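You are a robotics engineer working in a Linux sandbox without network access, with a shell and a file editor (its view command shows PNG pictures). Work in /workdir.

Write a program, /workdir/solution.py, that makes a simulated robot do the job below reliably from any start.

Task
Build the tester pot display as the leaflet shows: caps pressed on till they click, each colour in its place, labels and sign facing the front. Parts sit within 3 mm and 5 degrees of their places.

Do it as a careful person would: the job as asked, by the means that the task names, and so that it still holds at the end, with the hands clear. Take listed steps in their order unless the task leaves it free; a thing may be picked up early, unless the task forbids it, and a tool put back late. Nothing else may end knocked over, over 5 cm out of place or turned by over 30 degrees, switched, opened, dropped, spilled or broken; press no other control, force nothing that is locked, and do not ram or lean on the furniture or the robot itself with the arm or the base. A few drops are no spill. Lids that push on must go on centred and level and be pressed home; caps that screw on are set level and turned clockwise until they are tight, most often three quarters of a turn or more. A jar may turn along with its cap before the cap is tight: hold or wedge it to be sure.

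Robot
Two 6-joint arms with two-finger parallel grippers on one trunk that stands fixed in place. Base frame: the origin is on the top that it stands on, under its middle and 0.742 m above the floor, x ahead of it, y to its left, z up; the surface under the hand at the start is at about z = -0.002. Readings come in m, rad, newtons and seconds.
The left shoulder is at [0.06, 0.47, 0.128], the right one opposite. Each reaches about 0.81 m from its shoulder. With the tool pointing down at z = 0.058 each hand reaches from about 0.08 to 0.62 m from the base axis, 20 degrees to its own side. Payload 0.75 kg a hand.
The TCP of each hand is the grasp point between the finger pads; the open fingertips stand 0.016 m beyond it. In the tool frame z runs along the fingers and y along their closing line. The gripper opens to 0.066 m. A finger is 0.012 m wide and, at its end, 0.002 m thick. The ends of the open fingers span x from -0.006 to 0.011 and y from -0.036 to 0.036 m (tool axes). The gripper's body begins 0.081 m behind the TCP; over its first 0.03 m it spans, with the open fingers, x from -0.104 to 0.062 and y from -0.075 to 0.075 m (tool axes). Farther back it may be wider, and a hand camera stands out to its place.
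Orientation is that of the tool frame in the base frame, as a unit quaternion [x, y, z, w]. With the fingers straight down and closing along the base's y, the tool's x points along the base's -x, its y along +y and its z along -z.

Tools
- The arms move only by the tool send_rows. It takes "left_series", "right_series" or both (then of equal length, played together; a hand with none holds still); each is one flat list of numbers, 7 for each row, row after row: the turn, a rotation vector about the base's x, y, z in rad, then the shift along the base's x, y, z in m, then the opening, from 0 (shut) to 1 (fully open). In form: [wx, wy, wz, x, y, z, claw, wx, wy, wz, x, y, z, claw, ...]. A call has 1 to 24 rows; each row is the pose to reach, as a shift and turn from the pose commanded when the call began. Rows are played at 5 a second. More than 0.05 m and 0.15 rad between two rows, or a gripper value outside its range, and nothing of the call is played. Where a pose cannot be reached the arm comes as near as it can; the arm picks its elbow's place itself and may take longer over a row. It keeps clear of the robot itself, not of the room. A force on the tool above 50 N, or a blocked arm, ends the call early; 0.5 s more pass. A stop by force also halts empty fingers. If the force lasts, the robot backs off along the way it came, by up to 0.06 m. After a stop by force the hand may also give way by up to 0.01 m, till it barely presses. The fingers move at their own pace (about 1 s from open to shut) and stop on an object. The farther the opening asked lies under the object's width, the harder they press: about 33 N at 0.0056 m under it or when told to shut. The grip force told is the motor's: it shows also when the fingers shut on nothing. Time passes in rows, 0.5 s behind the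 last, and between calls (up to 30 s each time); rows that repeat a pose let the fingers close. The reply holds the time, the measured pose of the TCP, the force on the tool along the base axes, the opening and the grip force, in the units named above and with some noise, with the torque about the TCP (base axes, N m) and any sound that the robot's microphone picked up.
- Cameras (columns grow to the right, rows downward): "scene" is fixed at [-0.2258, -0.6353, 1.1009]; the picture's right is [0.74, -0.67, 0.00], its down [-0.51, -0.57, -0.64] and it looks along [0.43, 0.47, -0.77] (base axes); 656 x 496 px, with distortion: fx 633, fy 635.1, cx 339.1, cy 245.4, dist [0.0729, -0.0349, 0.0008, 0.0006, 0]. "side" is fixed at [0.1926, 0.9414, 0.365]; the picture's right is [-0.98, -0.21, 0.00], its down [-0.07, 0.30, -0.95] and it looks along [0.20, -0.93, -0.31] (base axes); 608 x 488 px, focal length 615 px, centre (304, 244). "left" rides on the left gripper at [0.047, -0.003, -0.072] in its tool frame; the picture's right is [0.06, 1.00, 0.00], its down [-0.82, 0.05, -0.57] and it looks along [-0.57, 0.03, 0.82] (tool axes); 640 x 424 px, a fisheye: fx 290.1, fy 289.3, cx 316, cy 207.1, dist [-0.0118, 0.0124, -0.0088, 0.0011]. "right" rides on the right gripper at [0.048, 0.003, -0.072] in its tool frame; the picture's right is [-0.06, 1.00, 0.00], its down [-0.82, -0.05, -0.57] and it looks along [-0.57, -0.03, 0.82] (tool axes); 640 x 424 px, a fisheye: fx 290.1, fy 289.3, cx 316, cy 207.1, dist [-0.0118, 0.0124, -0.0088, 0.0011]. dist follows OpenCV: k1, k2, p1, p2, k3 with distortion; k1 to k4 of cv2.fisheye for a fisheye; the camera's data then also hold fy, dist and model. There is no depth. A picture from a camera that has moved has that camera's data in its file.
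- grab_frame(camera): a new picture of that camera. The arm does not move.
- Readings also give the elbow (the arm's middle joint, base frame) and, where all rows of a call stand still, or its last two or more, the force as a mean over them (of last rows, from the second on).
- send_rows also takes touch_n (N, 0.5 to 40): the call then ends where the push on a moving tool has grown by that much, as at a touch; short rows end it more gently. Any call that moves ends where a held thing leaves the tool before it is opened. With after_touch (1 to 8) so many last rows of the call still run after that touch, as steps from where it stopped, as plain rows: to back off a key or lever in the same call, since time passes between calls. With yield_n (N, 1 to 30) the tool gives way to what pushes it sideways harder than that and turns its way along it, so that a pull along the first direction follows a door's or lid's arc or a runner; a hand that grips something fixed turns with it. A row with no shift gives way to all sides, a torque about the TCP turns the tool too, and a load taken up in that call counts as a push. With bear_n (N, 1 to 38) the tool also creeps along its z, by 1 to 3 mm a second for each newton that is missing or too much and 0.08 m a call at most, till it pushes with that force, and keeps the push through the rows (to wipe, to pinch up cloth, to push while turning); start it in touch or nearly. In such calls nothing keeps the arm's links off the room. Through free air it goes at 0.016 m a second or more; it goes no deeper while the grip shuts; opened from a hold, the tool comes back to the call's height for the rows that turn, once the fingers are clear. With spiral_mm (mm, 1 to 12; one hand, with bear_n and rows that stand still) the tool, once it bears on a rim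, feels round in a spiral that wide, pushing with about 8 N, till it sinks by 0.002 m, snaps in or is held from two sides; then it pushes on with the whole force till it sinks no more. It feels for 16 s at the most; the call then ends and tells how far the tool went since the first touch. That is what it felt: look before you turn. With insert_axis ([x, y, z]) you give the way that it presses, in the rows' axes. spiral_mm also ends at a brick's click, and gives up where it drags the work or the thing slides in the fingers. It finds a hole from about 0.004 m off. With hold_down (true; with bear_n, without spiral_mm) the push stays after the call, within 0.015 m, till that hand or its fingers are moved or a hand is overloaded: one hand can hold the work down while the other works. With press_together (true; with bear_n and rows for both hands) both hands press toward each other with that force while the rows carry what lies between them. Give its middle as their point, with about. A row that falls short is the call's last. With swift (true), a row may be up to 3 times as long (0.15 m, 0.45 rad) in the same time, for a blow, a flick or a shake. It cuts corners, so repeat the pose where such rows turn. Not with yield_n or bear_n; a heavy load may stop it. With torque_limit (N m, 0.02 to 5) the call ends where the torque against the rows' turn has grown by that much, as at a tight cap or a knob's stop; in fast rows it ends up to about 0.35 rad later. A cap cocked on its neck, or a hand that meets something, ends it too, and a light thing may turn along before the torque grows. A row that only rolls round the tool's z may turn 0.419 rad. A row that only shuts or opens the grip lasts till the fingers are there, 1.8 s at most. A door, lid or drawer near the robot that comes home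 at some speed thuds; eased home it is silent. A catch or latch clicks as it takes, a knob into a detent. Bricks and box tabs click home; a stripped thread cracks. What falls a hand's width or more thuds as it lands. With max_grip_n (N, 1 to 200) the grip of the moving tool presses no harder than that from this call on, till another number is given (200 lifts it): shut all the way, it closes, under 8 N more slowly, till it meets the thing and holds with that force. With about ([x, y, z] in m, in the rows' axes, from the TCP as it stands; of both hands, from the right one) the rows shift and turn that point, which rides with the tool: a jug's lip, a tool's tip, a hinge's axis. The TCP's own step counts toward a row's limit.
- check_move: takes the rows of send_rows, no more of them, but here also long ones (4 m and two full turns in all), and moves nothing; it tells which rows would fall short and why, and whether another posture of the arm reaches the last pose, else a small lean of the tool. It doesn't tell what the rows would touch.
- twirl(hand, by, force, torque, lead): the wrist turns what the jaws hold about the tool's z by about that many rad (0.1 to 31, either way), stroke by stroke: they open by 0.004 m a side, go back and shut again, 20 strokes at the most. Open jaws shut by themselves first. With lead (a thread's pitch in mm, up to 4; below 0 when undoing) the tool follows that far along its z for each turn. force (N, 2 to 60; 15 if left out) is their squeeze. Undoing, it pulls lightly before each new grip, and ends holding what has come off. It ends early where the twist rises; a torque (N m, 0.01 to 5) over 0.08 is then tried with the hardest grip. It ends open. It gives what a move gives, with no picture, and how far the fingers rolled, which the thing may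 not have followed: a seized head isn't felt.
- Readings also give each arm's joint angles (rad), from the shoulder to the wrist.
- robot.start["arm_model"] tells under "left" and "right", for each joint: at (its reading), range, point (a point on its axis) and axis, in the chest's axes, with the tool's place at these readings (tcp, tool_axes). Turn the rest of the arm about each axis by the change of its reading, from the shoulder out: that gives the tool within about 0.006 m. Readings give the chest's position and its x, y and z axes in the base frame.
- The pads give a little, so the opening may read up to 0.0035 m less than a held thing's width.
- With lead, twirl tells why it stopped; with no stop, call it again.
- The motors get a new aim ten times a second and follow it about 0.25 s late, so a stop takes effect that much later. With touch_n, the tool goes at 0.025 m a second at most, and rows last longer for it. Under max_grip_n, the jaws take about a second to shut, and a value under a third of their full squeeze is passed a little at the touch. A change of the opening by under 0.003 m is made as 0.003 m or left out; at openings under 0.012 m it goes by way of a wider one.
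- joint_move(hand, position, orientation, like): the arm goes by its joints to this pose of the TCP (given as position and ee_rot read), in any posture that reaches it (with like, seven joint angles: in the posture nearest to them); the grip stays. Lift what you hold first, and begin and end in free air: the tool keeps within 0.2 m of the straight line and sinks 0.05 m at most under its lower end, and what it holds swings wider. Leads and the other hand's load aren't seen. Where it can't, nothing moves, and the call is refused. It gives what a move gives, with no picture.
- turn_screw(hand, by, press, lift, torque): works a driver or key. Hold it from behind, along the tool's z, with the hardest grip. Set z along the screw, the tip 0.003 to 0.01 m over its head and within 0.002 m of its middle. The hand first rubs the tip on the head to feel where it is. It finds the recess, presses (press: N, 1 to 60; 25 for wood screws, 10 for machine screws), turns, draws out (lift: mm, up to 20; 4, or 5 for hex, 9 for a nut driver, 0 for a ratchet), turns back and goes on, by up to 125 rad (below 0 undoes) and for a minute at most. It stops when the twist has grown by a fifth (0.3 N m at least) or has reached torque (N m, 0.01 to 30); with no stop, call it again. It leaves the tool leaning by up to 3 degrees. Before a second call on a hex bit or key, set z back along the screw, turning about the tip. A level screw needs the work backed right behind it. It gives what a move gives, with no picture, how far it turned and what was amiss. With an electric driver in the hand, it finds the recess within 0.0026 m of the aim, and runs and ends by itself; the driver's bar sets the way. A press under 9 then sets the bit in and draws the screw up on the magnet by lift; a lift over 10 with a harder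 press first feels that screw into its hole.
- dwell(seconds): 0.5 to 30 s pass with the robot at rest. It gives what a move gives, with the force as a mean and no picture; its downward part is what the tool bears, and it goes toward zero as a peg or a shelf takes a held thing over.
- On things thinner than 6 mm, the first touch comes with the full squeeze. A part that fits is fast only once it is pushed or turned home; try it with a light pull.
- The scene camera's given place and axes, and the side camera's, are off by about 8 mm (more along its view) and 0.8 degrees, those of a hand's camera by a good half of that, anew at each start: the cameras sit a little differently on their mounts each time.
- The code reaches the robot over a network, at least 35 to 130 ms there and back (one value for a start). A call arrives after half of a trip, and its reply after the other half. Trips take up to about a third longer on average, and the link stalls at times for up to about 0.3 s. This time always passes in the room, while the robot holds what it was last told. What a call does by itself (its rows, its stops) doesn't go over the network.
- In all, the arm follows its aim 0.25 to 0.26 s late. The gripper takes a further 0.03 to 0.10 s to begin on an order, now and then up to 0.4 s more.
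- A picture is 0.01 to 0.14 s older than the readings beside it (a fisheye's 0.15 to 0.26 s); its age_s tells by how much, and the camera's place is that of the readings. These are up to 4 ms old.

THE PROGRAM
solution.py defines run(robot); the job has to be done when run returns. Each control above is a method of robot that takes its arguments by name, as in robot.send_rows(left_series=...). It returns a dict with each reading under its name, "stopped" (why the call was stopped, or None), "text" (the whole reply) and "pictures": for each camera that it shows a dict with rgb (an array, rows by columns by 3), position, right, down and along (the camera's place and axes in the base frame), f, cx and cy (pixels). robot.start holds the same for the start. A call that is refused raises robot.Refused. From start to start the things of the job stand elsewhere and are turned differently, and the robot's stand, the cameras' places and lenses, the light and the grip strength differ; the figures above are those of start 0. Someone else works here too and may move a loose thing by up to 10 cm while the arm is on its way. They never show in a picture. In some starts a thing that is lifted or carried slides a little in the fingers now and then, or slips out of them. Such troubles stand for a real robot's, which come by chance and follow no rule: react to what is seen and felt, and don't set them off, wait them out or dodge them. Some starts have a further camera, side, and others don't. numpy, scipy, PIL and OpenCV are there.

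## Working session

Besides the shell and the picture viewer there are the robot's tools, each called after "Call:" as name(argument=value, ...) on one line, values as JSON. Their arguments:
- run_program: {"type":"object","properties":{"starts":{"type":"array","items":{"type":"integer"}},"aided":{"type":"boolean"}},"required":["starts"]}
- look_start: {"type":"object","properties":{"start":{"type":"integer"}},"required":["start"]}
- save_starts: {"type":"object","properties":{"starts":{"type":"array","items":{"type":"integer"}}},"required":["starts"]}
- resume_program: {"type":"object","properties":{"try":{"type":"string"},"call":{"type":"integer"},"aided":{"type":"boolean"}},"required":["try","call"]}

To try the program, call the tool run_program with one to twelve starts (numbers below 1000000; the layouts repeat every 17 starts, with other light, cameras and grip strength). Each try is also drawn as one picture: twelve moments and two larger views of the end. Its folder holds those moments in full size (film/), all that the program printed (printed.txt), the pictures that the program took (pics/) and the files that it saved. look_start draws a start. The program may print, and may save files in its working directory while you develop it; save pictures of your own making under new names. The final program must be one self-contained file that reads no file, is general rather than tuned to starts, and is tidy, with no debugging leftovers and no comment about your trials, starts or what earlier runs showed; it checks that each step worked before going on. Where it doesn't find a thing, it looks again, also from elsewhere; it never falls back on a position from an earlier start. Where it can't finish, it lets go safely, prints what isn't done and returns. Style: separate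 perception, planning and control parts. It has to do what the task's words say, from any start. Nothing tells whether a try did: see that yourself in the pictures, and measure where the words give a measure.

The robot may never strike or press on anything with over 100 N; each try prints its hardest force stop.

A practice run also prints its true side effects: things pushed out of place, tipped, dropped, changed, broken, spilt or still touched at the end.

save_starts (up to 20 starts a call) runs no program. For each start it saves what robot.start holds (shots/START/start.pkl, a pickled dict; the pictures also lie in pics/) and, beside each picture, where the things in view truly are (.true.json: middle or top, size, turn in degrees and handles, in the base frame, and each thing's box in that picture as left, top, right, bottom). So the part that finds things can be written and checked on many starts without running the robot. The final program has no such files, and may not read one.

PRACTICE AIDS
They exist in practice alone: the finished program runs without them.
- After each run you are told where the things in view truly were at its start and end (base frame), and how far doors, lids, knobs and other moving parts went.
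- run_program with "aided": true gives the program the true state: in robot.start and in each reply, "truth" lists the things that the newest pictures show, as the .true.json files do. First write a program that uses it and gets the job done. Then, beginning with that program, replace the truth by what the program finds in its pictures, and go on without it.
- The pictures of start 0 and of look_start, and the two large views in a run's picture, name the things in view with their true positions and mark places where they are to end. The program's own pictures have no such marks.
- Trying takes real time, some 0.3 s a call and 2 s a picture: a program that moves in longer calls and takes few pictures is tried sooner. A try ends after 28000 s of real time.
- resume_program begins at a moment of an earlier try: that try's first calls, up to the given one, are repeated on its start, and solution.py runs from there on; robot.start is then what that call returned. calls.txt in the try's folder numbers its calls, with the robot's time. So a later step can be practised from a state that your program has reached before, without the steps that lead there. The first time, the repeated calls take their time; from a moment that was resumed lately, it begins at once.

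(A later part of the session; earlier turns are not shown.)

View /workdir/view/a.png

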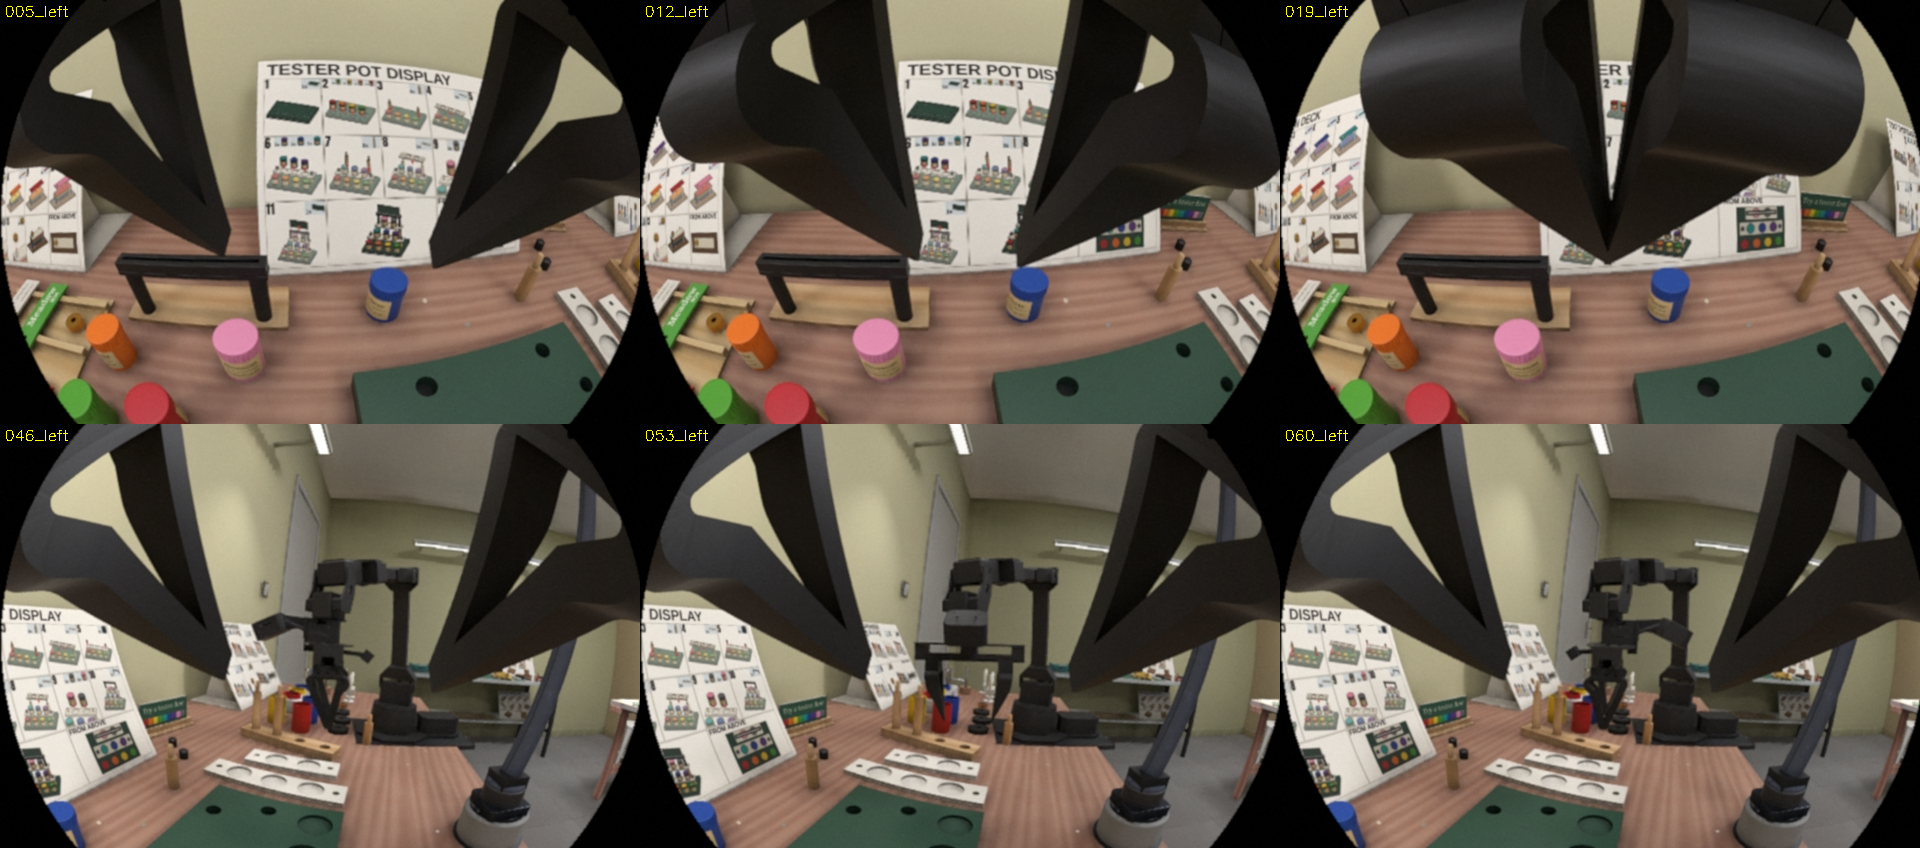

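```bash
cd /workdir && ls -la . dev view runs && cat dev/kin.py dev/cam.py dev/lab.py
```

```text
.:
total 40
drwxr-xr-x  8 agent agent 4096 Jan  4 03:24 .
drwxr-xr-x 22 root  root  4096 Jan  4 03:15 ..
drwxr-xr-x  3 agent agent 4096 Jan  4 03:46 dev
drwxr-xr-x  2 agent agent 4096 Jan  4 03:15 pics
drwxr-xr-x 12 agent agent 4096 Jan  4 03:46 runs
drwxr-xr-x 19 agent agent 4096 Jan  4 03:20 shots
-rw-r--r--  1 agent agent  563 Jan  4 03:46 solution.py
drwxr-xr-x  3 agent agent 4096 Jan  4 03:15 start0
drwxr-xr-x  2 agent agent 4096 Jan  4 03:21 view

dev:
total 42272
drwxr-xr-x 3 agent agent     4096 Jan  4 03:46 .
drwxr-xr-x 8 agent agent     4096 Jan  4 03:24 ..
drwxr-xr-x 2 agent agent     4096 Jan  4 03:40 __pycache__
-rw-r--r-- 1 agent agent     1870 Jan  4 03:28 cam.py
-rw-r--r-- 1 agent agent      244 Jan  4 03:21 crop.py
-rw-r--r-- 1 agent agent 43204282 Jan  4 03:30 fit0.pkl
-rw-r--r-- 1 agent agent     4033 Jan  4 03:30 fit0.py
-rw-r--r-- 1 agent agent      871 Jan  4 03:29 fit1.py
-rw-r--r-- 1 agent agent     2007 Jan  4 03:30 fit2.py
-rw-r--r-- 1 agent agent     2358 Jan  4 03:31 fit3.py
-rw-r--r-- 1 agent agent     2274 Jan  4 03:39 kin.py
-rw-r--r-- 1 agent agent     1784 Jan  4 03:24 lab.py
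-rw-r--r-- 1 agent agent      728 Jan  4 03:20 list.py
-rw-r--r-- 1 agent agent      801 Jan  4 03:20 mont.py
-rw-r--r-- 1 agent agent      670 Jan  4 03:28 t1.py
-rw-r--r-- 1 agent agent      835 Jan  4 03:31 t2.py
-rw-r--r-- 1 agent agent     1163 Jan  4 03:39 t3.py
-rw-r--r-- 1 agent agent     1012 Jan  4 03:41 t4.py
-rw-r--r-- 1 agent agent      341 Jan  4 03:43 t5.py
-rw-r--r-- 1 agent agent     1118 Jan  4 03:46 t6.py
-rw-r--r-- 1 agent agent      727 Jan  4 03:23 tile.py

runs:
total 48
drwxr-xr-x 12 agent agent 4096 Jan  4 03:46 .
drwxr-xr-x  8 agent agent 4096 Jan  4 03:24 ..
drwxr-xr-x  3 agent agent 4096 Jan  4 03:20 002_start1
drwxr-xr-x  4 agent agent 4096 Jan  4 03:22 003_start0
drwxr-xr-x  4 agent agent 4096 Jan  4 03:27 004_start0
drwxr-xr-x  4 agent agent 4096 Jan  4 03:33 005_start0
drwxr-xr-x  4 agent agent 4096 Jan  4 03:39 006_start0
drwxr-xr-x  4 agent agent 4096 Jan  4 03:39 006_start1
drwxr-xr-x  4 agent agent 4096 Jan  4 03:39 006_start2
drwxr-xr-x  4 agent agent 4096 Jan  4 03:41 007_start0
drwxr-xr-x  4 agent agent 4096 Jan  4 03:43 008_start0
drwxr-xr-x  4 agent agent 4096 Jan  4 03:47 009_start0

view:
total 18780
drwxr-xr-x 2 agent agent    4096 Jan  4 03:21 .
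drwxr-xr-x 8 agent agent    4096 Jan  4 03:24 ..
-rw-r--r-- 1 agent agent 2256644 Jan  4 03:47 a.png
-rw-r--r-- 1 agent agent   32635 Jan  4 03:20 list.txt
-rw-r--r-- 1 agent agent 3147177 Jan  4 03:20 scene_0.png
-rw-r--r-- 1 agent agent 3148748 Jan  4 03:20 scene_1.png
-rw-r--r-- 1 agent agent 2641901 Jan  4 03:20 scene_2.png
-rw-r--r-- 1 agent agent 2735730 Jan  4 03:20 side_0.png
-rw-r--r-- 1 agent agent 2886894 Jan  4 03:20 side_1.png
-rw-r--r-- 1 agent agent 2364429 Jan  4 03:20 side_2.png
import numpy as np
from scipy.spatial.transform import Rotation as Rot
def rx(a): c,s=np.cos(a),np.sin(a); return np.array([[1,0,0],[0,c,-s],[0,s,c]])
def ry(a): c,s=np.cos(a),np.sin(a); return np.array([[c,0,s],[0,1,0],[-s,0,c]])
def rz(a): c,s=np.cos(a),np.sin(a); return np.array([[c,-s,0],[s,c,0],[0,0,1]])
SIDE={'left':1,'right':-1}
L1=np.hypot(.3,.06); A1=np.arctan2(.06,.3); L2=.3; L3=.1997
def six(q): return np.array([q[0],q[1],q[3],q[4],q[5],q[6]])
def chain(h,q):
    s=SIDE[h]; sh=np.array([.06,.47*s,.128])
    R0=rz(-s*q[0]); R1=R0@ry(q[1]); el=sh+R1@np.array([.06,0,.3])
    R2=R1@ry(q[2]); wr=el+R2[:,2]*L2
    R3=R2@rz(-s*q[3]); R4=R3@ry(q[4]); R5=R4@rz(-s*q[5])
    tcp=wr+R5[:,2]*L3
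    pts=np.array([sh,sh,el,wr,wr,wr])
    ax=np.array([-s*R0[:,2],R1[:,1],R2[:,1],-s*R3[:,2],R4[:,1],-s*R5[:,2]])
    return tcp,R5,pts,ax
def fk(h,q): return chain(h,q)[:2]
def jac(h,q):
    t,R,p,a=chain(h,q); return np.vstack([np.cross(a,t-p).T,a.T])
def ik(h,p,R):
    s=SIDE[h]; w=np.array(p)-R[:,2]*L3-np.array([.06,.47*s,.128])
    q0=-s*np.arctan2(w[1],w[0]); r=np.hypot(w[0],w[1]); d=np.hypot(r,w[2])
    c=(d*d-L1*L1-L2*L2)/(2*L1*L2)
    if abs(c)>1: return None
    e=np.arccos(c); q1=np.arctan2(r,w[2])-np.arctan2(L2*np.sin(e),L1+L2*np.cos(e))-A1; q2=e+A1
    M=(rz(-s*q0)@ry(q1+q2)).T@R
    q4=np.arccos(np.clip(M[2,2],-1,1)); a=np.arctan2(M[1,2],M[0,2]); b=np.arctan2(M[2,1],-M[2,0])
    return np.array([q0,q1,q2,-s*a,q4,-s*b])
DOWN=np.diag([-1.,1,-1])
def tool(yaw,tilt=0): return rz(yaw)@ry(-tilt)@DOWN
if __name__=='__main__':
    import pickle
    for s in (0,2,5,15):
        d=pickle.load(open(f'/workdir/shots/{s}/start.pkl','rb'))
        for h in SIDE:
            q=six(d['arm_model'][h]['at']); p,R=fk(h,q)
            print(np.round(p-d[h+'_position'],4),np.round((Rot.from_matrix(R)*Rot.from_quat(d[h+'_ee_rot']).inv()).as_rotvec(),4),np.round(ik(h,p,R)-q,5))
            P=d['pictures'][h]; 
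            print('   cam',np.round(R.T@(P['position']-p),4),np.round(R.T@P['right'],4),np.round(R.T@P['along'],4))
def grav(h,q):
    t,R,p,a=chain(h,q); g=np.array([0,0,-1.])
    m=[((p[1]+p[2])/2,.8,1),((p[2]+p[3])/2,.75,2),(p[3]+R[:,2]*.08,.6,5)]
    return np.array([sum(w*np.cross(c-p[j],g)@a[j] for c,w,k in m if k>=j) for j in range(6)])*9.81
import numpy as np, cv2
class Cam:
    def __init__(s,P):
        s.rgb=P['rgb']; s.fx=P['f']; s.fy=P.get('fy',P['f']); s.cx=P['cx']; s.cy=P['cy']
        s.dist=np.array(P.get('dist',np.zeros(5)),float); s.fish=P.get('model')=='fisheye'
        s.p=np.array(P['position'],float); R=np.array([P['right'],P['down'],P['along']],float).T
        u,_,vt=np.linalg.svd(R); s.R=u@vt
    def pix(s,X):
        x,y,z=X[...,0],X[...,1],X[...,2]; k=s.dist
        if s.fish:
            r=np.hypot(x,y)+1e-12; t=np.arctan2(r,z); t2=np.minimum(t*t,2.5)
            m=t*(1+t2*(k[0]+t2*(k[1]+t2*(k[2]+t2*k[3]))))/r; a,b=x*m,y*m
        else:
            z=np.maximum(z,1e-3); x=x/z;y=y/z; r2=x*x+y*y; q=np.minimum(r2,1.); m=1+q*(k[0]+q*(k[1]+q*k[4]))
            a=x*m+2*k[2]*x*y+k[3]*(r2+2*x*x); b=y*m+k[2]*(r2+2*y*y)+2*k[3]*x*y
        return np.stack([s.cx+s.fx*a,s.cy+s.fy*b],-1)
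    def proj(s,X): return s.pix((np.asarray(X)-s.p)@s.R)
    def local_ray(s,uv):
        uv=np.asarray(uv,float); a=(uv[...,0]-s.cx)/s.fx; b=(uv[...,1]-s.cy)/s.fy; k=s.dist
        r=np.hypot(a,b)+1e-12; t=r.copy()
        if s.fish:
            for _ in range(6):
                t2=t*t; t=r/(1+t2*(k[0]+t2*(k[1]+t2*(k[2]+t2*k[3]))))
            return np.stack([a/r*np.sin(t),b/r*np.sin(t),np.cos(t)],-1)
        for _ in range(6): t2=t*t; t=r/(1+t2*(k[0]+t2*k[1]))
        d=np.stack([a*t/r,b*t/r,np.ones_like(a)],-1); return d/np.linalg.norm(d,axis=-1,keepdims=True)
    def ray(s,uv): return s.local_ray(uv)@s.R.T
    def onz(s,uv,z):
        d=s.ray(uv); return s.p+d*((z-s.p[2])/d[...,2])[...,None]
    def rect(s,o,ex,ey,w,h,res):
        u=(np.arange(int(w/res))+.5)*res-w/2; v=(np.arange(int(h/res))+.5)*res-h/2
        X=np.array(o)+u[None,:,None]*np.array(ex)-v[:,None,None]*np.array(ey)
        m=s.proj(X).astype(np.float32); return cv2.remap(s.rgb,m[...,0],m[...,1],cv2.INTER_CUBIC)
import numpy as np, pickle, time
from kin import *
class Lab:
    def __init__(s,robot):
        s.robot=robot; s.r=robot.start; s.log=[]; s.shots=[]
        s.cmd={h:s.pose(h) for h in SIDE}; s.g={h:1.0 for h in SIDE}
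    def pose(s,h): return np.array(s.r[h+'_position']),Rot.from_quat(s.r[h+'_ee_rot']).as_matrix()
    def q(s,h): return six(s.r[h+'_joint angles'])
    def rec(s,h,tag=''):
        s.log.append(dict(h=h,tag=tag,cmd=s.cmd[h],r={k:v for k,v in s.r.items() if k not in('pictures','arm_model')}))
    def go(s,h,p,R,g=None,hold=0,step=.04,tag='',**kw):
        if g is not None: s.g[h]=g
        p=np.array(p,float)
        if ik(h,p,R) is None: print('unreachable',h,p); return False
        p0,R0=s.cmd[h]; dp=p-p0; w=Rot.from_matrix(R@R0.T).as_rotvec()
        n=int(max(np.linalg.norm(dp)/step,np.linalg.norm(w)/0.13))+1
        if n+hold>24:
            s.go(h,p0+dp/2,Rot.from_rotvec(w/2).as_matrix()@R0,step=step,**kw); return s.go(h,p,R,hold=hold,step=step,tag=tag,**kw)
        rows=[]
        for i in list(range(1,n+1))+[n]*hold: rows+=list(w*i/n)+list(dp*i/n)+[s.g[h]]
        s.r=s.robot.send_rows(**{h+'_series':[float(x) for x in rows]},**kw)
        s.cmd[h]=(p,R); s.rec(h,tag)
        ex=[l for l in s.r['text'].split('\n') if not l.startswith(('left_','right_','chest','clock','left joints','right joints'))]
        if ex or s.r['stopped']: print(tag,'stopped',s.r['stopped'],ex)
        return True
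    def shot(s,h,tag=''):
        r=s.robot.grab_frame(camera=h); P=dict(r['pictures'][h])
        P.update(h=h,tag=tag,truth=r.get('truth'),r={k:v for k,v in s.r.items() if k not in('pictures','arm_model')})
        s.shots.append(P); return P
    def save(s): pickle.dump(dict(log=s.log,shots=s.shots,start=s.robot.start),open('data.pkl','wb'))
```

View /workdir/start0/pics/000_scene.png

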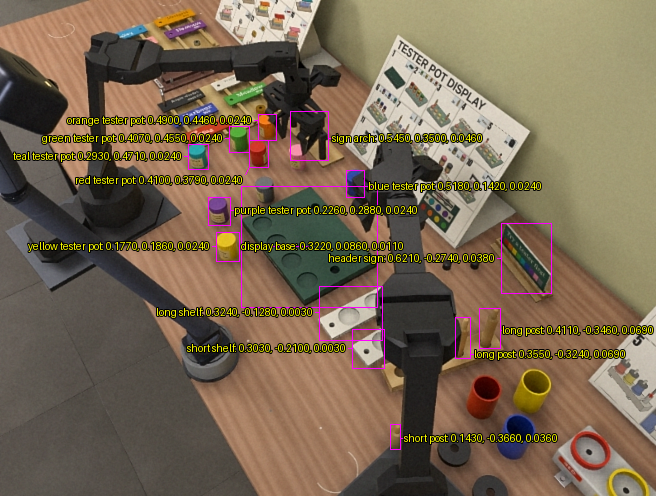

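```bash
cd /workdir && cat dev/fit0.py dev/fit3.py dev/tile.py dev/crop.py dev/mont.py; head -c 4500 view/list.txt; cat shots/0/pics/000_scene.true.json | head -c 1500
```

```text
import pickle,sys; sys.path.insert(0,'/workdir/dev')
from cam import *; from kin import *; from mont import tile
from scipy.optimize import least_squares
from scipy.ndimage import map_coordinates
G=dict(a=.032,b=.096,ry=-.0637,rr=.022,sx=.1054,sy=0.0004,lx=.0735,ly=.0646,hr=.0100)
def model(G):
    X=[];N=[];K=[]
    for i,(cx,cy,r) in enumerate([(-G['b'],G['ry'],G['rr']),(-G['a'],G['ry'],G['rr']),(G['a'],G['ry'],G['rr']),(G['b'],G['ry'],G['rr']),(-G['sx'],G['sy'],G['hr']),(G['sx'],G['sy'],G['hr']),(-G['lx'],G['ly'],G['hr']),(G['lx'],G['ly'],G['hr'])]):
        n=32 if i<4 else 24
        a=np.arange(n)*2*np.pi/n; d=np.c_[np.cos(a),np.sin(a),0*a]; X.append([cx,cy,0]+r*d); N.append(d); K+=[0 if i<4 else 1]*n
    for sx in(-1,1):
        t=np.linspace(-.085,.085,30); X.append(np.c_[t*0+sx*.135,t,t*0]); N.append(np.tile([sx,0,0],(30,1))); K+=[2]*30
        t=np.linspace(-.127,.127,40); X.append(np.c_[t,t*0+sx*.093,t*0]); N.append(np.tile([0,sx,0],(40,1))); K+=[2]*40
    return np.vstack(X),np.vstack(N).astype(float),np.array(K)
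def fingermask(shots):
    m=np.percentile(np.array([p['rgb'].max(2) for p in shots]),90,axis=0)<68
    m=cv2.morphologyEx(m.astype(np.uint8),cv2.MORPH_OPEN,np.ones((3,3)))
    return cv2.dilate(m,np.ones((9,9)))>0
def measure(c,gray,mask,X,N,K,rng):
    u=c.proj(X); T=np.cross([0,0,1.],N); t=c.proj(X+1e-4*T)-u; n=np.c_[t[:,1],-t[:,0]]; n/=np.linalg.norm(n,axis=1,keepdims=True)
    n*=np.sign(((c.proj(X+1e-4*N)-u)*n).sum(1))[:,None]
    s=np.arange(-rng-1,rng+1.01,.5); P=u[:,None]+s[None,:,None]*n[:,None]
    v=map_coordinates(gray,[P[...,1],P[...,0]],order=1,mode='nearest'); bad=map_coordinates(mask.astype(np.float32),[P[...,1],P[...,0]],order=0,cval=1)>0
    g=v[:,2:]-v[:,:-2]
    side=((c.p-X)*N).sum(1)>0
    g=g*np.where((K==2)&side,-1,1)[:,None]
    g[bad[:,1:-1]]=0
    i=np.clip(g.argmax(1),1,g.shape[1]-2); r=np.arange(len(i)); a,b,d=g[r,i-1],g[r,i],g[r,i+1]
    off=s[1:-1][i]+.5*np.clip(.5*(a-d)/(a-2*b+d-1e-9),-1,1)
    ok=(b>.02)&~bad[:,len(s)//2]&(abs(off)<rng-.3)&(a>0)&(d>0)
    return u+off[:,None]*n,n,ok
def fitshot(P,mask,Tp,TR,G=G):
    c=Cam(P); c.p=TR.T@(c.p-Tp); c.R=TR.T@c.R
    X,N,K=model(G); gray=cv2.GaussianBlur(np.log(P['rgb'].astype(np.float32).mean(2)+10),(0,0),.7)
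    g2=cv2.GaussianBlur(gray,(0,0),2); gx=cv2.Sobel(g2,-1,1,0); gy=cv2.Sobel(g2,-1,0,1); gx[mask]=0;gy[mask]=0
    p0,R0=c.p.copy(),c.R.copy(); _,n,_=measure(c,gray,mask,X,N,K,2); best=[]
    sg=np.where((K==2)&(((c.p-X)*N).sum(1)>0),0,1)
    for yaw in np.arange(-.08,.081,.02):
      for dz in(-.005,0,.005,.01):
        d=np.stack(np.meshgrid(np.arange(-.024,.025,.002),np.arange(-.024,.025,.002),[dz]),-1).reshape(-1,3)
        c.p=rz(yaw)@p0; c.R=rz(yaw)@R0; u=c.proj(X[None,::2]-d[:,None]).astype(np.float32)
        sc=(np.clip(cv2.remap(gx,u[...,0],u[...,1],1)*n[::2,0]+cv2.remap(gy,u[...,0],u[...,1],1)*n[::2,1],0,.3)*sg[::2]).sum(1); j=sc.argmax(); best.append((sc[j],yaw,d[j]))
    _,yaw,d=max(best,key=lambda b:b[0]); c.p=rz(yaw)@p0+d; c.R=rz(yaw)@R0
    for rng in(12,10,8,6,4,3,2,2):
        m,n,ok=measure(c,gray,mask,X,N,K,rng); p1,R1=c.p.copy(),c.R.copy()
        def f(x):
            c.p=p1+x[:3]*.001; c.R=Rot.from_rotvec(x[3:]*.005).as_matrix()@R1; return ((c.proj(X[ok])-m[ok])*n[ok]).sum(1)
        r=least_squares(f,np.zeros(6),loss='cauchy',f_scale=max(.4,rng/5)); e=f(r.x)
    return c,(m,n,ok),e
if __name__=='__main__':
    D=pickle.load(open('runs/004_start0/data.pkl','rb'))
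    S=[p for p in D['shots'] if p['tag']=='base']; Tp=np.array([.322,.086,.024]);TR=rz(np.radians(-98))
    M={h:fingermask([p for p in S if p['h']==h]) for h in SIDE}; out=[]
    for i,P in enumerate(S):
        c,(m,n,ok),e=fitshot(P,M[P['h']],Tp,TR); c0=Cam(P)
        p=TR@c.p+Tp;R=TR@c.R; out.append((P,c,m,n,ok,e))
        print(i,P['h'],ok.sum(),(abs(e)<1).sum(),'%.2f'%np.median(abs(e)),np.round((p-c0.p)*1000,1),np.round(np.degrees(Rot.from_matrix(R@c0.R.T).as_rotvec()),2),np.round(six(P['r'][P['h']+'_joint angles']),2))
    pickle.dump(out,open('dev/fit0.pkl','wb'))
import sys; sys.path.insert(0,'/workdir/dev')
from fit0 import *
np.set_printoptions(linewidth=200,suppress=True,precision=2)
O=pickle.load(open('dev/fit0.pkl','rb'))
Tp=np.array([.322,.086,.024]);TR=rz(np.radians(-98))
def rv(R): return Rot.from_matrix(R).as_rotvec()
def ex(w): return Rot.from_rotvec(w).as_matrix()
def grav(h,q):
    t,R,p,a=chain(h,q); g=np.array([0,0,-1.])
    m=[((p[1]+p[2])/2,.8,1),((p[2]+p[3])/2,.75,2),(p[3]+R[:,2]*.08,.6,5)]
    return np.array([sum(w*np.cross(c-p[j],g)@a[j] for c,w,k in m if k>=j) for j in range(6)])*9.81
X,N,K=model(G)
for h in SIDE:
    S=[o for o in O if o[0]['h']==h]; mask=fingermask([o[0] for o in S])
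    Q=[six(o[0]['r'][h+'_joint angles']) for o in S]; GR=[grav(h,q) for q in Q]
    mp=np.mean([fk(h,q)[1].T@(Cam(o[0]).p-fk(h,q)[0]) for o,q in zip(S,Q)],0); mR=Rot.from_matrix([fk(h,q)[1].T@Cam(o[0]).R for o,q in zip(S,Q)]).mean().as_matrix()
    gray=[cv2.GaussianBlur(np.log(o[0]['rgb'].astype(np.float32).mean(2)+10),(0,0),.7) for o in S]
    M=[(o[2],o[3],o[4]) for o in S]; C=[Cam(o[0]) for o in S]
    def setc(x,i,extra=np.zeros(6)):
        # read pose from the picture (more digits than the joints)
        c0=Cam(S[i][0]); q=Q[i]; R0=c0.R@mR.T; p0=c0.p-R0@mp; qq=ik(h,p0,R0)
        p,R=fk(h,qq+x[:6]+x[12:18]*GR[i]+extra); Rb=rz(x[18])@TR
        C[i].p=Rb.T@(p+R@(mp+x[6:9])-Tp-x[19:22]); C[i].R=Rb.T@R@ex(x[9:12])@mR; C[i].fx=290.1*(1+x[22]); C[i].fy=289.3*(1+x[22]); return C[i]
    def res(x,i,extra=np.zeros(6)):
        m,n,ok=M[i]; return ((setc(x,i,extra).proj(X[ok])-m[ok])*n[ok]).sum(1)
    def f(x): return np.r_[np.concatenate([res(x,i) for i in range(len(S))]),x[:6]/.05,x[6:9]/.005,x[9:12]/.008,x[12:18]/.02,x[18]/.005,x[19:22]/.0005,x[22]/.002]
    x=np.zeros(23)
    for rng,fs in((6,3),(4,1),(3,.5),(3,.5)):
        x=least_squares(f,x,loss='soft_l1',f_scale=fs,x_scale=.01,max_nfev=8).x
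        M=[measure(setc(x,i),gray[i],mask,X,N,K,rng) for i in range(len(S))]
    print(h,'off',np.degrees(x[:6]),'mount',x[6:9]*1000,np.degrees(x[9:12]),'comp',np.degrees(x[12:18]),'base',np.degrees(x[18]),x[19:]*1000)
    for i in range(len(S)):
        e=res(x,i); r=least_squares(lambda d:np.r_[res(x,i,d),d/.002],np.zeros(6),loss='soft_l1',f_scale=.5,x_scale=.01)
        print(i,len(e),'%.2f %.2f'%(np.median(abs(e)),np.median(abs(r.fun[:-6]))),np.degrees(r.x),GR[i][[1,2,3,4]])
import sys, cv2, numpy as np, os
# usage: tile.py out cols scale [rot] files...
out,cols,s=sys.argv[1],int(sys.argv[2]),float(sys.argv[3]); fs=sys.argv[4:]
rot=fs[0]=='rot'
if rot: fs=fs[1:]
ims=[]
for f in fs:
    im=cv2.imread(f)
    if rot and ('left' in f or 'right' in f): im=cv2.rotate(im,cv2.ROTATE_180)
    im=cv2.resize(im,None,fx=s,fy=s,interpolation=cv2.INTER_CUBIC if s>1 else cv2.INTER_AREA)
    cv2.putText(im,os.path.basename(f)[:-4],(4,16),0,0.5,(0,255,255),1); ims.append(im)
h=max(i.shape[0] for i in ims); w=max(i.shape[1] for i in ims)
M=np.zeros((h*((len(ims)+cols-1)//cols),w*cols,3),np.uint8)
for k,i in enumerate(ims): M[k//cols*h:k//cols*h+i.shape[0],k%cols*w:k%cols*w+i.shape[1]]=i
cv2.imwrite(out,M)
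import sys, cv2
f,x0,y0,x1,y1,s,out=sys.argv[1:8]
im=cv2.imread(f)[int(y0):int(y1),int(x0):int(x1)]
if len(sys.argv)>8: im=cv2.rotate(im,cv2.ROTATE_180)
cv2.imwrite(out,cv2.resize(im,None,fx=float(s),fy=float(s),interpolation=cv2.INTER_CUBIC))
import pickle, numpy as np, cv2
def tile(ims,cols,w,h):
    rows=(len(ims)+cols-1)//cols
    M=np.zeros((rows*h,cols*w,3),np.uint8)
    for i,(n,im) in enumerate(ims):
        s=min(w/im.shape[1],h/im.shape[0]); r=cv2.resize(im,None,fx=s,fy=s,interpolation=cv2.INTER_AREA)
        r=r[:h,:w]
        M[i//cols*h:i//cols*h+r.shape[0],i%cols*w:i%cols*w+r.shape[1]]=r
        cv2.putText(M,str(n),(i%cols*w+5,i//cols*h+20),0,0.7,(255,255,0),2)
    return M
if __name__=='__main__':
    D={s:pickle.load(open(f'shots/{s}/start.pkl','rb')) for s in range(17)}
    for cam in('scene','side'):
        ims=[(s,d['pictures'][cam]['rgb']) for s,d in D.items() if cam in d['pictures']]
        for k in range(0,len(ims),6):
            cv2.imwrite(f'view/{cam}_{k//6}.png',tile(ims[k:k+6],3,656,496)[...,::-1])
==== start 0 L [0.3777, 0.1808, 0.2161] R [0.33, -0.1287, 0.216]
  cam scene (496, 656, 3) [-0.226 -0.635  1.101] [ 0.43  0.47 -0.77] 633.0 radial [ 0.0729 -0.0349  0.0008  0.0006  0.    ]
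  cam right (424, 640, 3) [ 0.283 -0.125  0.288] [ 0.57 -0.04 -0.82] 290.1 fisheye [-0.0118  0.0124 -0.0088  0.0011]
  cam left (424, 640, 3) [0.332 0.177 0.289] [ 0.57  0.04 -0.82] 290.1 fisheye [-0.0118  0.0124 -0.0088  0.0011]
  cam side (488, 608, 3) [0.193 0.941 0.365] [ 0.2  -0.93 -0.31] 614.8 None None
     blue tester pot [0.518, 0.142, 0.024] [0.041, 0.041, 0.052] -165.0 0 [-0.002, 0.05] {}
     display base [0.322, 0.086, 0.011] [0.27, 0.186, 0.026] -98.0 0 [-0.002, 0.024] {}
     green tester pot [0.407, 0.455, 0.024] [0.041, 0.041, 0.052] -134.0 0 [-0.002, 0.05] {}
     header sign [0.621, -0.274, 0.038] [0.152, 0.004, 0.07] -107.0 0 [0.003, 0.073] {}
     long post [0.355, -0.324, 0.069] [0.02, 0.02, 0.132] -112.0 0 [0.003, 0.135] {}
     long post [0.411, -0.346, 0.069] [0.02, 0.02, 0.132] -112.0 0 [0.003, 0.135] {}
     long shelf [0.324, -0.128, 0.003] [0.242, 0.054, 0.01] 170.0 0 [-0.002, 0.008] {}
     orange tester pot [0.49, 0.446, 0.024] [0.041, 0.041, 0.052] -126.0 0 [-0.002, 0.05] {}
     purple tester pot [0.226, 0.288, 0.024] [0.041, 0.041, 0.052] -66.0 0 [-0.002, 0.05] {}
     red tester pot [0.41, 0.379, 0.024] [0.041, 0.041, 0.052] 64.0 0 [-0.002, 0.05] {}
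     short post [0.143, -0.366, 0.036] [0.02, 0.02, 0.077] 31.0 0 [-0.002, 0.075] {}
     short post [0.473, -0.057, 0.036] [0.02, 0.02, 0.077] 98.0 0 [-0.002, 0.075] {}
     short shelf [0.303, -0.21, 0.003] [0.178, 0.054, 0.01] -8.0 0 [-0.002, 0.008] {}
     sign arch [0.545, 0.35, 0.046] [0.17, 0.019, 0.08] -100.0 0 [0.006, 0.086] {}
     teal tester pot [0.293, 0.471, 0.024] [0.041, 0.041, 0.052] -67.0 0 [-0.002, 0.05] {}
     yellow tester pot [0.177, 0.186, 0.024] [0.041, 0.041, 0.052] -88.0 0 [-0.002, 0.05] {}
==== start 1 L [0.3284, 0.1342, 0.2179] R [0.3351, -0.1141, 0.2164]
  cam scene (496, 656, 3) [-0.609 -1.452  1.533] [ 0.41  0.64 -0.66] 676.9 radial [ 0.0729 -0.0349  0.0008  0.0006  0.    ]
  cam right (424, 640, 3) [ 0.288 -0.11   0.288] [ 0.57 -0.05 -0.82] 290.1 fisheye [-0.0118  0.0124 -0.0088  0.0011]
  cam left (424, 640, 3) [0.282 0.131 0.291] [ 0.57  0.04 -0.82] 290.1 fisheye [-0.0118  0.0124 -0.0088  0.0011]
  cam side (488, 608, 3) [-0.232 -1.075  0.636] [ 0.44  0.8  -0.41] 670.4 None None
     blue tester pot [0.39, 0.178, 0.024] [0.041, 0.041, 0.052] -162.0 0 [-0.002, 0.05] {}
     display base [0.247, 0.014, 0.011] [0.27, 0.186, 0.026] 95.0 0 [-0.002, 0.024] {}
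     green tester pot [0.304, 0.392, 0.024] [0.041, 0.041, 0.052] -86.0 0 [-0.002, 0.05] {}
     header sign [0.556, -0.291, 0.038] [0.152, 0.004, 0.07] -93.0 0 [0.003, 0.073] {}
     long post [0.364, -0.358, 0.069] [0.02, 0.02, 0.132] -89.0 0 [0.003, 0.135] {}
     long post [0.424, -0.357, 0.069] [0.02, 0.02, 0.132] -89.0 0 [0.003, 0.135] {}
     long shelf [0.381, -0.195, 0.003] [0.242, 0.054, 0.01] 0.0 0 [-0.002, 0.008] {}
     orange tester pot [0.379, 0.399, 0.024] [0.041, 0.041, 0.052] -114.0 0 [-0.002, 0.05] {}
     purple tester pot [0.237, 0.246, 0.024] [0.041, 0.041, 0.052] -111.0 0 [-0.002, 0.05] {}
     red tester pot [0.303, 0.326, 0.024] [0.041, 0.041, 0.052] -68.0 0 [-0.002, 0.05] {}
     short post [0.34, -0.421, 0.036] [0.02, 0.02, 0.077] -58.0 0 [-0.002, 0.075] {}
     short post [0.486, -0.404, 0.036] [0.02, 0.02, 0.077] -17.0 0 [-0.002, 0.075] {}
     short shelf [0.114, -0.248, 0.003] [0.178, 0.054, 0.01] 171.0 0 [-0.002, 0.008] {}
     sign arch [0.471, 0.319, 0.046] [0.17, 0.019, 0.08] -89.0 0 [0.006, 0.086] {}
     teal tester pot [0.166, 0.33, 0.024] [0.041, 0.041, 0.052] -81.0 0 [-0.002, 0.05] {}
     yellow tester pot [0.102, 0.173, 0.024] [0.041, 0.041, 0.052] 3.0 0 [-0.002, 0.05] {}
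==== start 2 L [0.3533, 0.0317, 0.214] R [0.324, -0.2653, 0.286]
  cam scene (496, 656, 3) [-0.747 -1.569  1.446] [ 0.49  0.64 -0.59] 676.9 radial [ 0.0729 -0.0349  0.0008  0.0006  0.    ]
  cam right (424, 640, 3) [ 0.277 -0.262  0.358] [ 0.57 -0.04 -0.82] 290.1 fisheye [-0.0118  0.0124 -0.0088  0.0011]
  cam left (424, 640, 3) [0.307 0.028 0.287] [ 0.57  0.05 -0.82] 290.1 fisheye [-0.0118  0.0124 -0.0088  0.0011]
  cam side (488, 608, 3) [-0.584 -1.488  0.622] [ 0.56  0.78 -0.28] 670.4 None None
     blue tester pot [0.422, 0.12, 0.022] [0.041, 0.041, 0.052] -104.0 0 [-0.004, 0.048] {}
     display base [0.372, -0.075, 0.009] [0.27, 0.186, 0.026] -12.0 0 [-0{"time_s": 0.0, "things": [{"name": "display base", "centre": [0.322, 0.086, 0.011], "size": [0.27, 0.186, 0.026], "yaw": -98.0, "tilt": 0, "foot_top_z": [-0.002, 0.024], "box": [241, 186, 377, 307]}, {"name": "short post", "centre": [0.143, -0.366, 0.036], "size": [0.02, 0.02, 0.077], "yaw": 31.0, "tilt": 0, "foot_top_z": [-0.002, 0.075], "box": [390, 424, 400, 449]}, {"name": "short post", "centre": [0.473, -0.057, 0.036], "size": [0.02, 0.02, 0.077], "yaw": 98.0, "tilt": 0, "foot_top_z": [-0.002, 0.075]}, {"name": "long post", "centre": [0.355, -0.324, 0.069], "size": [0.02, 0.02, 0.132], "yaw": -112.0, "tilt": 0, "foot_top_z": [0.003, 0.135], "box": [455, 317, 470, 358]}, {"name": "long post", "centre": [0.411, -0.346, 0.069], "size": [0.02, 0.02, 0.132], "yaw": -112.0, "tilt": 0, "foot_top_z": [0.003, 0.135], "box": [479, 308, 500, 348]}, {"name": "long shelf", "centre": [0.324, -0.128, 0.003], "size": [0.242, 0.054, 0.01], "yaw": 170.0, "tilt": 0, "foot_top_z": [-0.002, 0.008], "box": [319, 286, 382, 340]}, {"name": "short shelf", "centre": [0.303, -0.21, 0.003], "size": [0.178, 0.054, 0.01], "yaw": -8.0, "tilt":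 0, "foot_top_z": [-0.002, 0.008], "box": [352, 329, 384, 368]}, {"name": "sign arch", "centre": [0.545, 0.35, 0.046], "size": [0.17, 0.019, 0.08], "yaw": -100.0, "tilt": 0, "foot_top_z": [0.006, 0.086], "box": [290, 111, 328, 160]}, {"name": "header sign", "centre": [0.621, -0.274, 0.038], "size": [0.152, 0.004, 0.07], "yaw": -107.0, "tilt": 0, "foot_top_z": [0
```

```bash
cd /workdir && python -c "
import pickle,numpy as np
d=pickle.load(open('runs/008_start0/data.pkl','rb'))
for i,P in enumerate(d['shots']): print(i,P['h'],P['tag'],np.round(P['position'],3),np.round(P['along'],2))
print(d['start'].keys())
print(d['start']['pictures']['left'].keys())
"; ls runs/008_start0 runs/008_start0/pics | head -40
```

```text
0 left pot [0.125 0.167 0.172] [ 0.55  0.19 -0.81]
1 left pot [0.072 0.152 0.126] [ 0.85  0.29 -0.43]
2 left pot [0.052 0.147 0.089] [ 0.94  0.32 -0.15]
3 left pot [0.07  0.256 0.102] [ 0.82 -0.52 -0.25]
4 left arch [0.48  0.348 0.215] [ 0.57  0.02 -0.82]
5 left arch [0.411 0.349 0.174] [ 0.88  0.03 -0.47]
6 left arch [0.379 0.379 0.179] [ 0.91 -0.16 -0.37]
7 left arch [0.518 0.435 0.234] [ 0.19 -0.63 -0.75]
8 right post [ 0.386 -0.085  0.175] [ 0.69  0.19 -0.7 ]
9 right post [ 0.372 -0.124  0.129] [ 0.74  0.47 -0.48]
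10 right post [ 0.37  -0.157  0.092] [ 0.7   0.69 -0.19]
11 right cap [ 0.455 -0.213  0.157] [ 0.62  0.17 -0.77]
12 right cap [ 0.416 -0.225  0.102] [ 0.85  0.23 -0.47]
13 right cap [ 0.409 -0.254  0.079] [ 0.85  0.44 -0.29]
14 right sign [ 0.52  -0.271  0.2  ] [ 0.72 -0.02 -0.69]
15 right sign [ 0.48  -0.274  0.144] [ 0.9  -0.03 -0.43]
16 right sign [ 0.561 -0.36   0.208] [ 0.4   0.6  -0.69]
17 right shelf [ 0.372 -0.14   0.152] [ 0.3  -0.04 -0.95]
18 right shelf [ 0.297 -0.139  0.107] [ 0.78 -0.05 -0.62]
19 right shelf [ 0.37  -0.196  0.141] [ 0.17  0.55 -0.82]
20 right rack [ 0.319 -0.224  0.259] [ 0.25 -0.69 -0.68]
21 right rack [ 0.316 -0.172  0.205] [ 0.23 -0.91 -0.34]
dict_keys(['stopped', 'text', 'clock', 'left_position', 'left_ee_rot', 'left_contact_force', 'left_torque', 'left_finger_gap', 'left_finger_force', 'left_joint angles', 'left_elbow', 'right_position', 'right_ee_rot', 'right_contact_force', 'right_torque', 'right_finger_gap', 'right_finger_force', 'right_joint angles', 'right_elbow', 'chest position', 'chest axes', 'pictures', 'arm_model'])
dict_keys(['position', 'right', 'down', 'along', 'f', 'cx', 'cy', 'fy', 'dist', 'model', 'age_s', 'rgb'])
runs/008_start0:
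calls.txt
data.pkl
film
film.png
pics
printed.txt
solution.py

runs/008_start0/pics:
000_left.json
000_left.png
000_right.json
000_right.png
000_scene.json
000_scene.png
000_side.json
000_side.png
006_left.json
006_left.png
008_left.json
008_left.png
010_left.json
010_left.png
013_left.json
013_left.png
018_left.json
018_left.png
020_left.json
020_left.png
022_left.json
022_left.png
025_left.json
025_left.png
031_right.json
031_right.png
033_right.json
033_right.png
036_right.json
036_right.png
```

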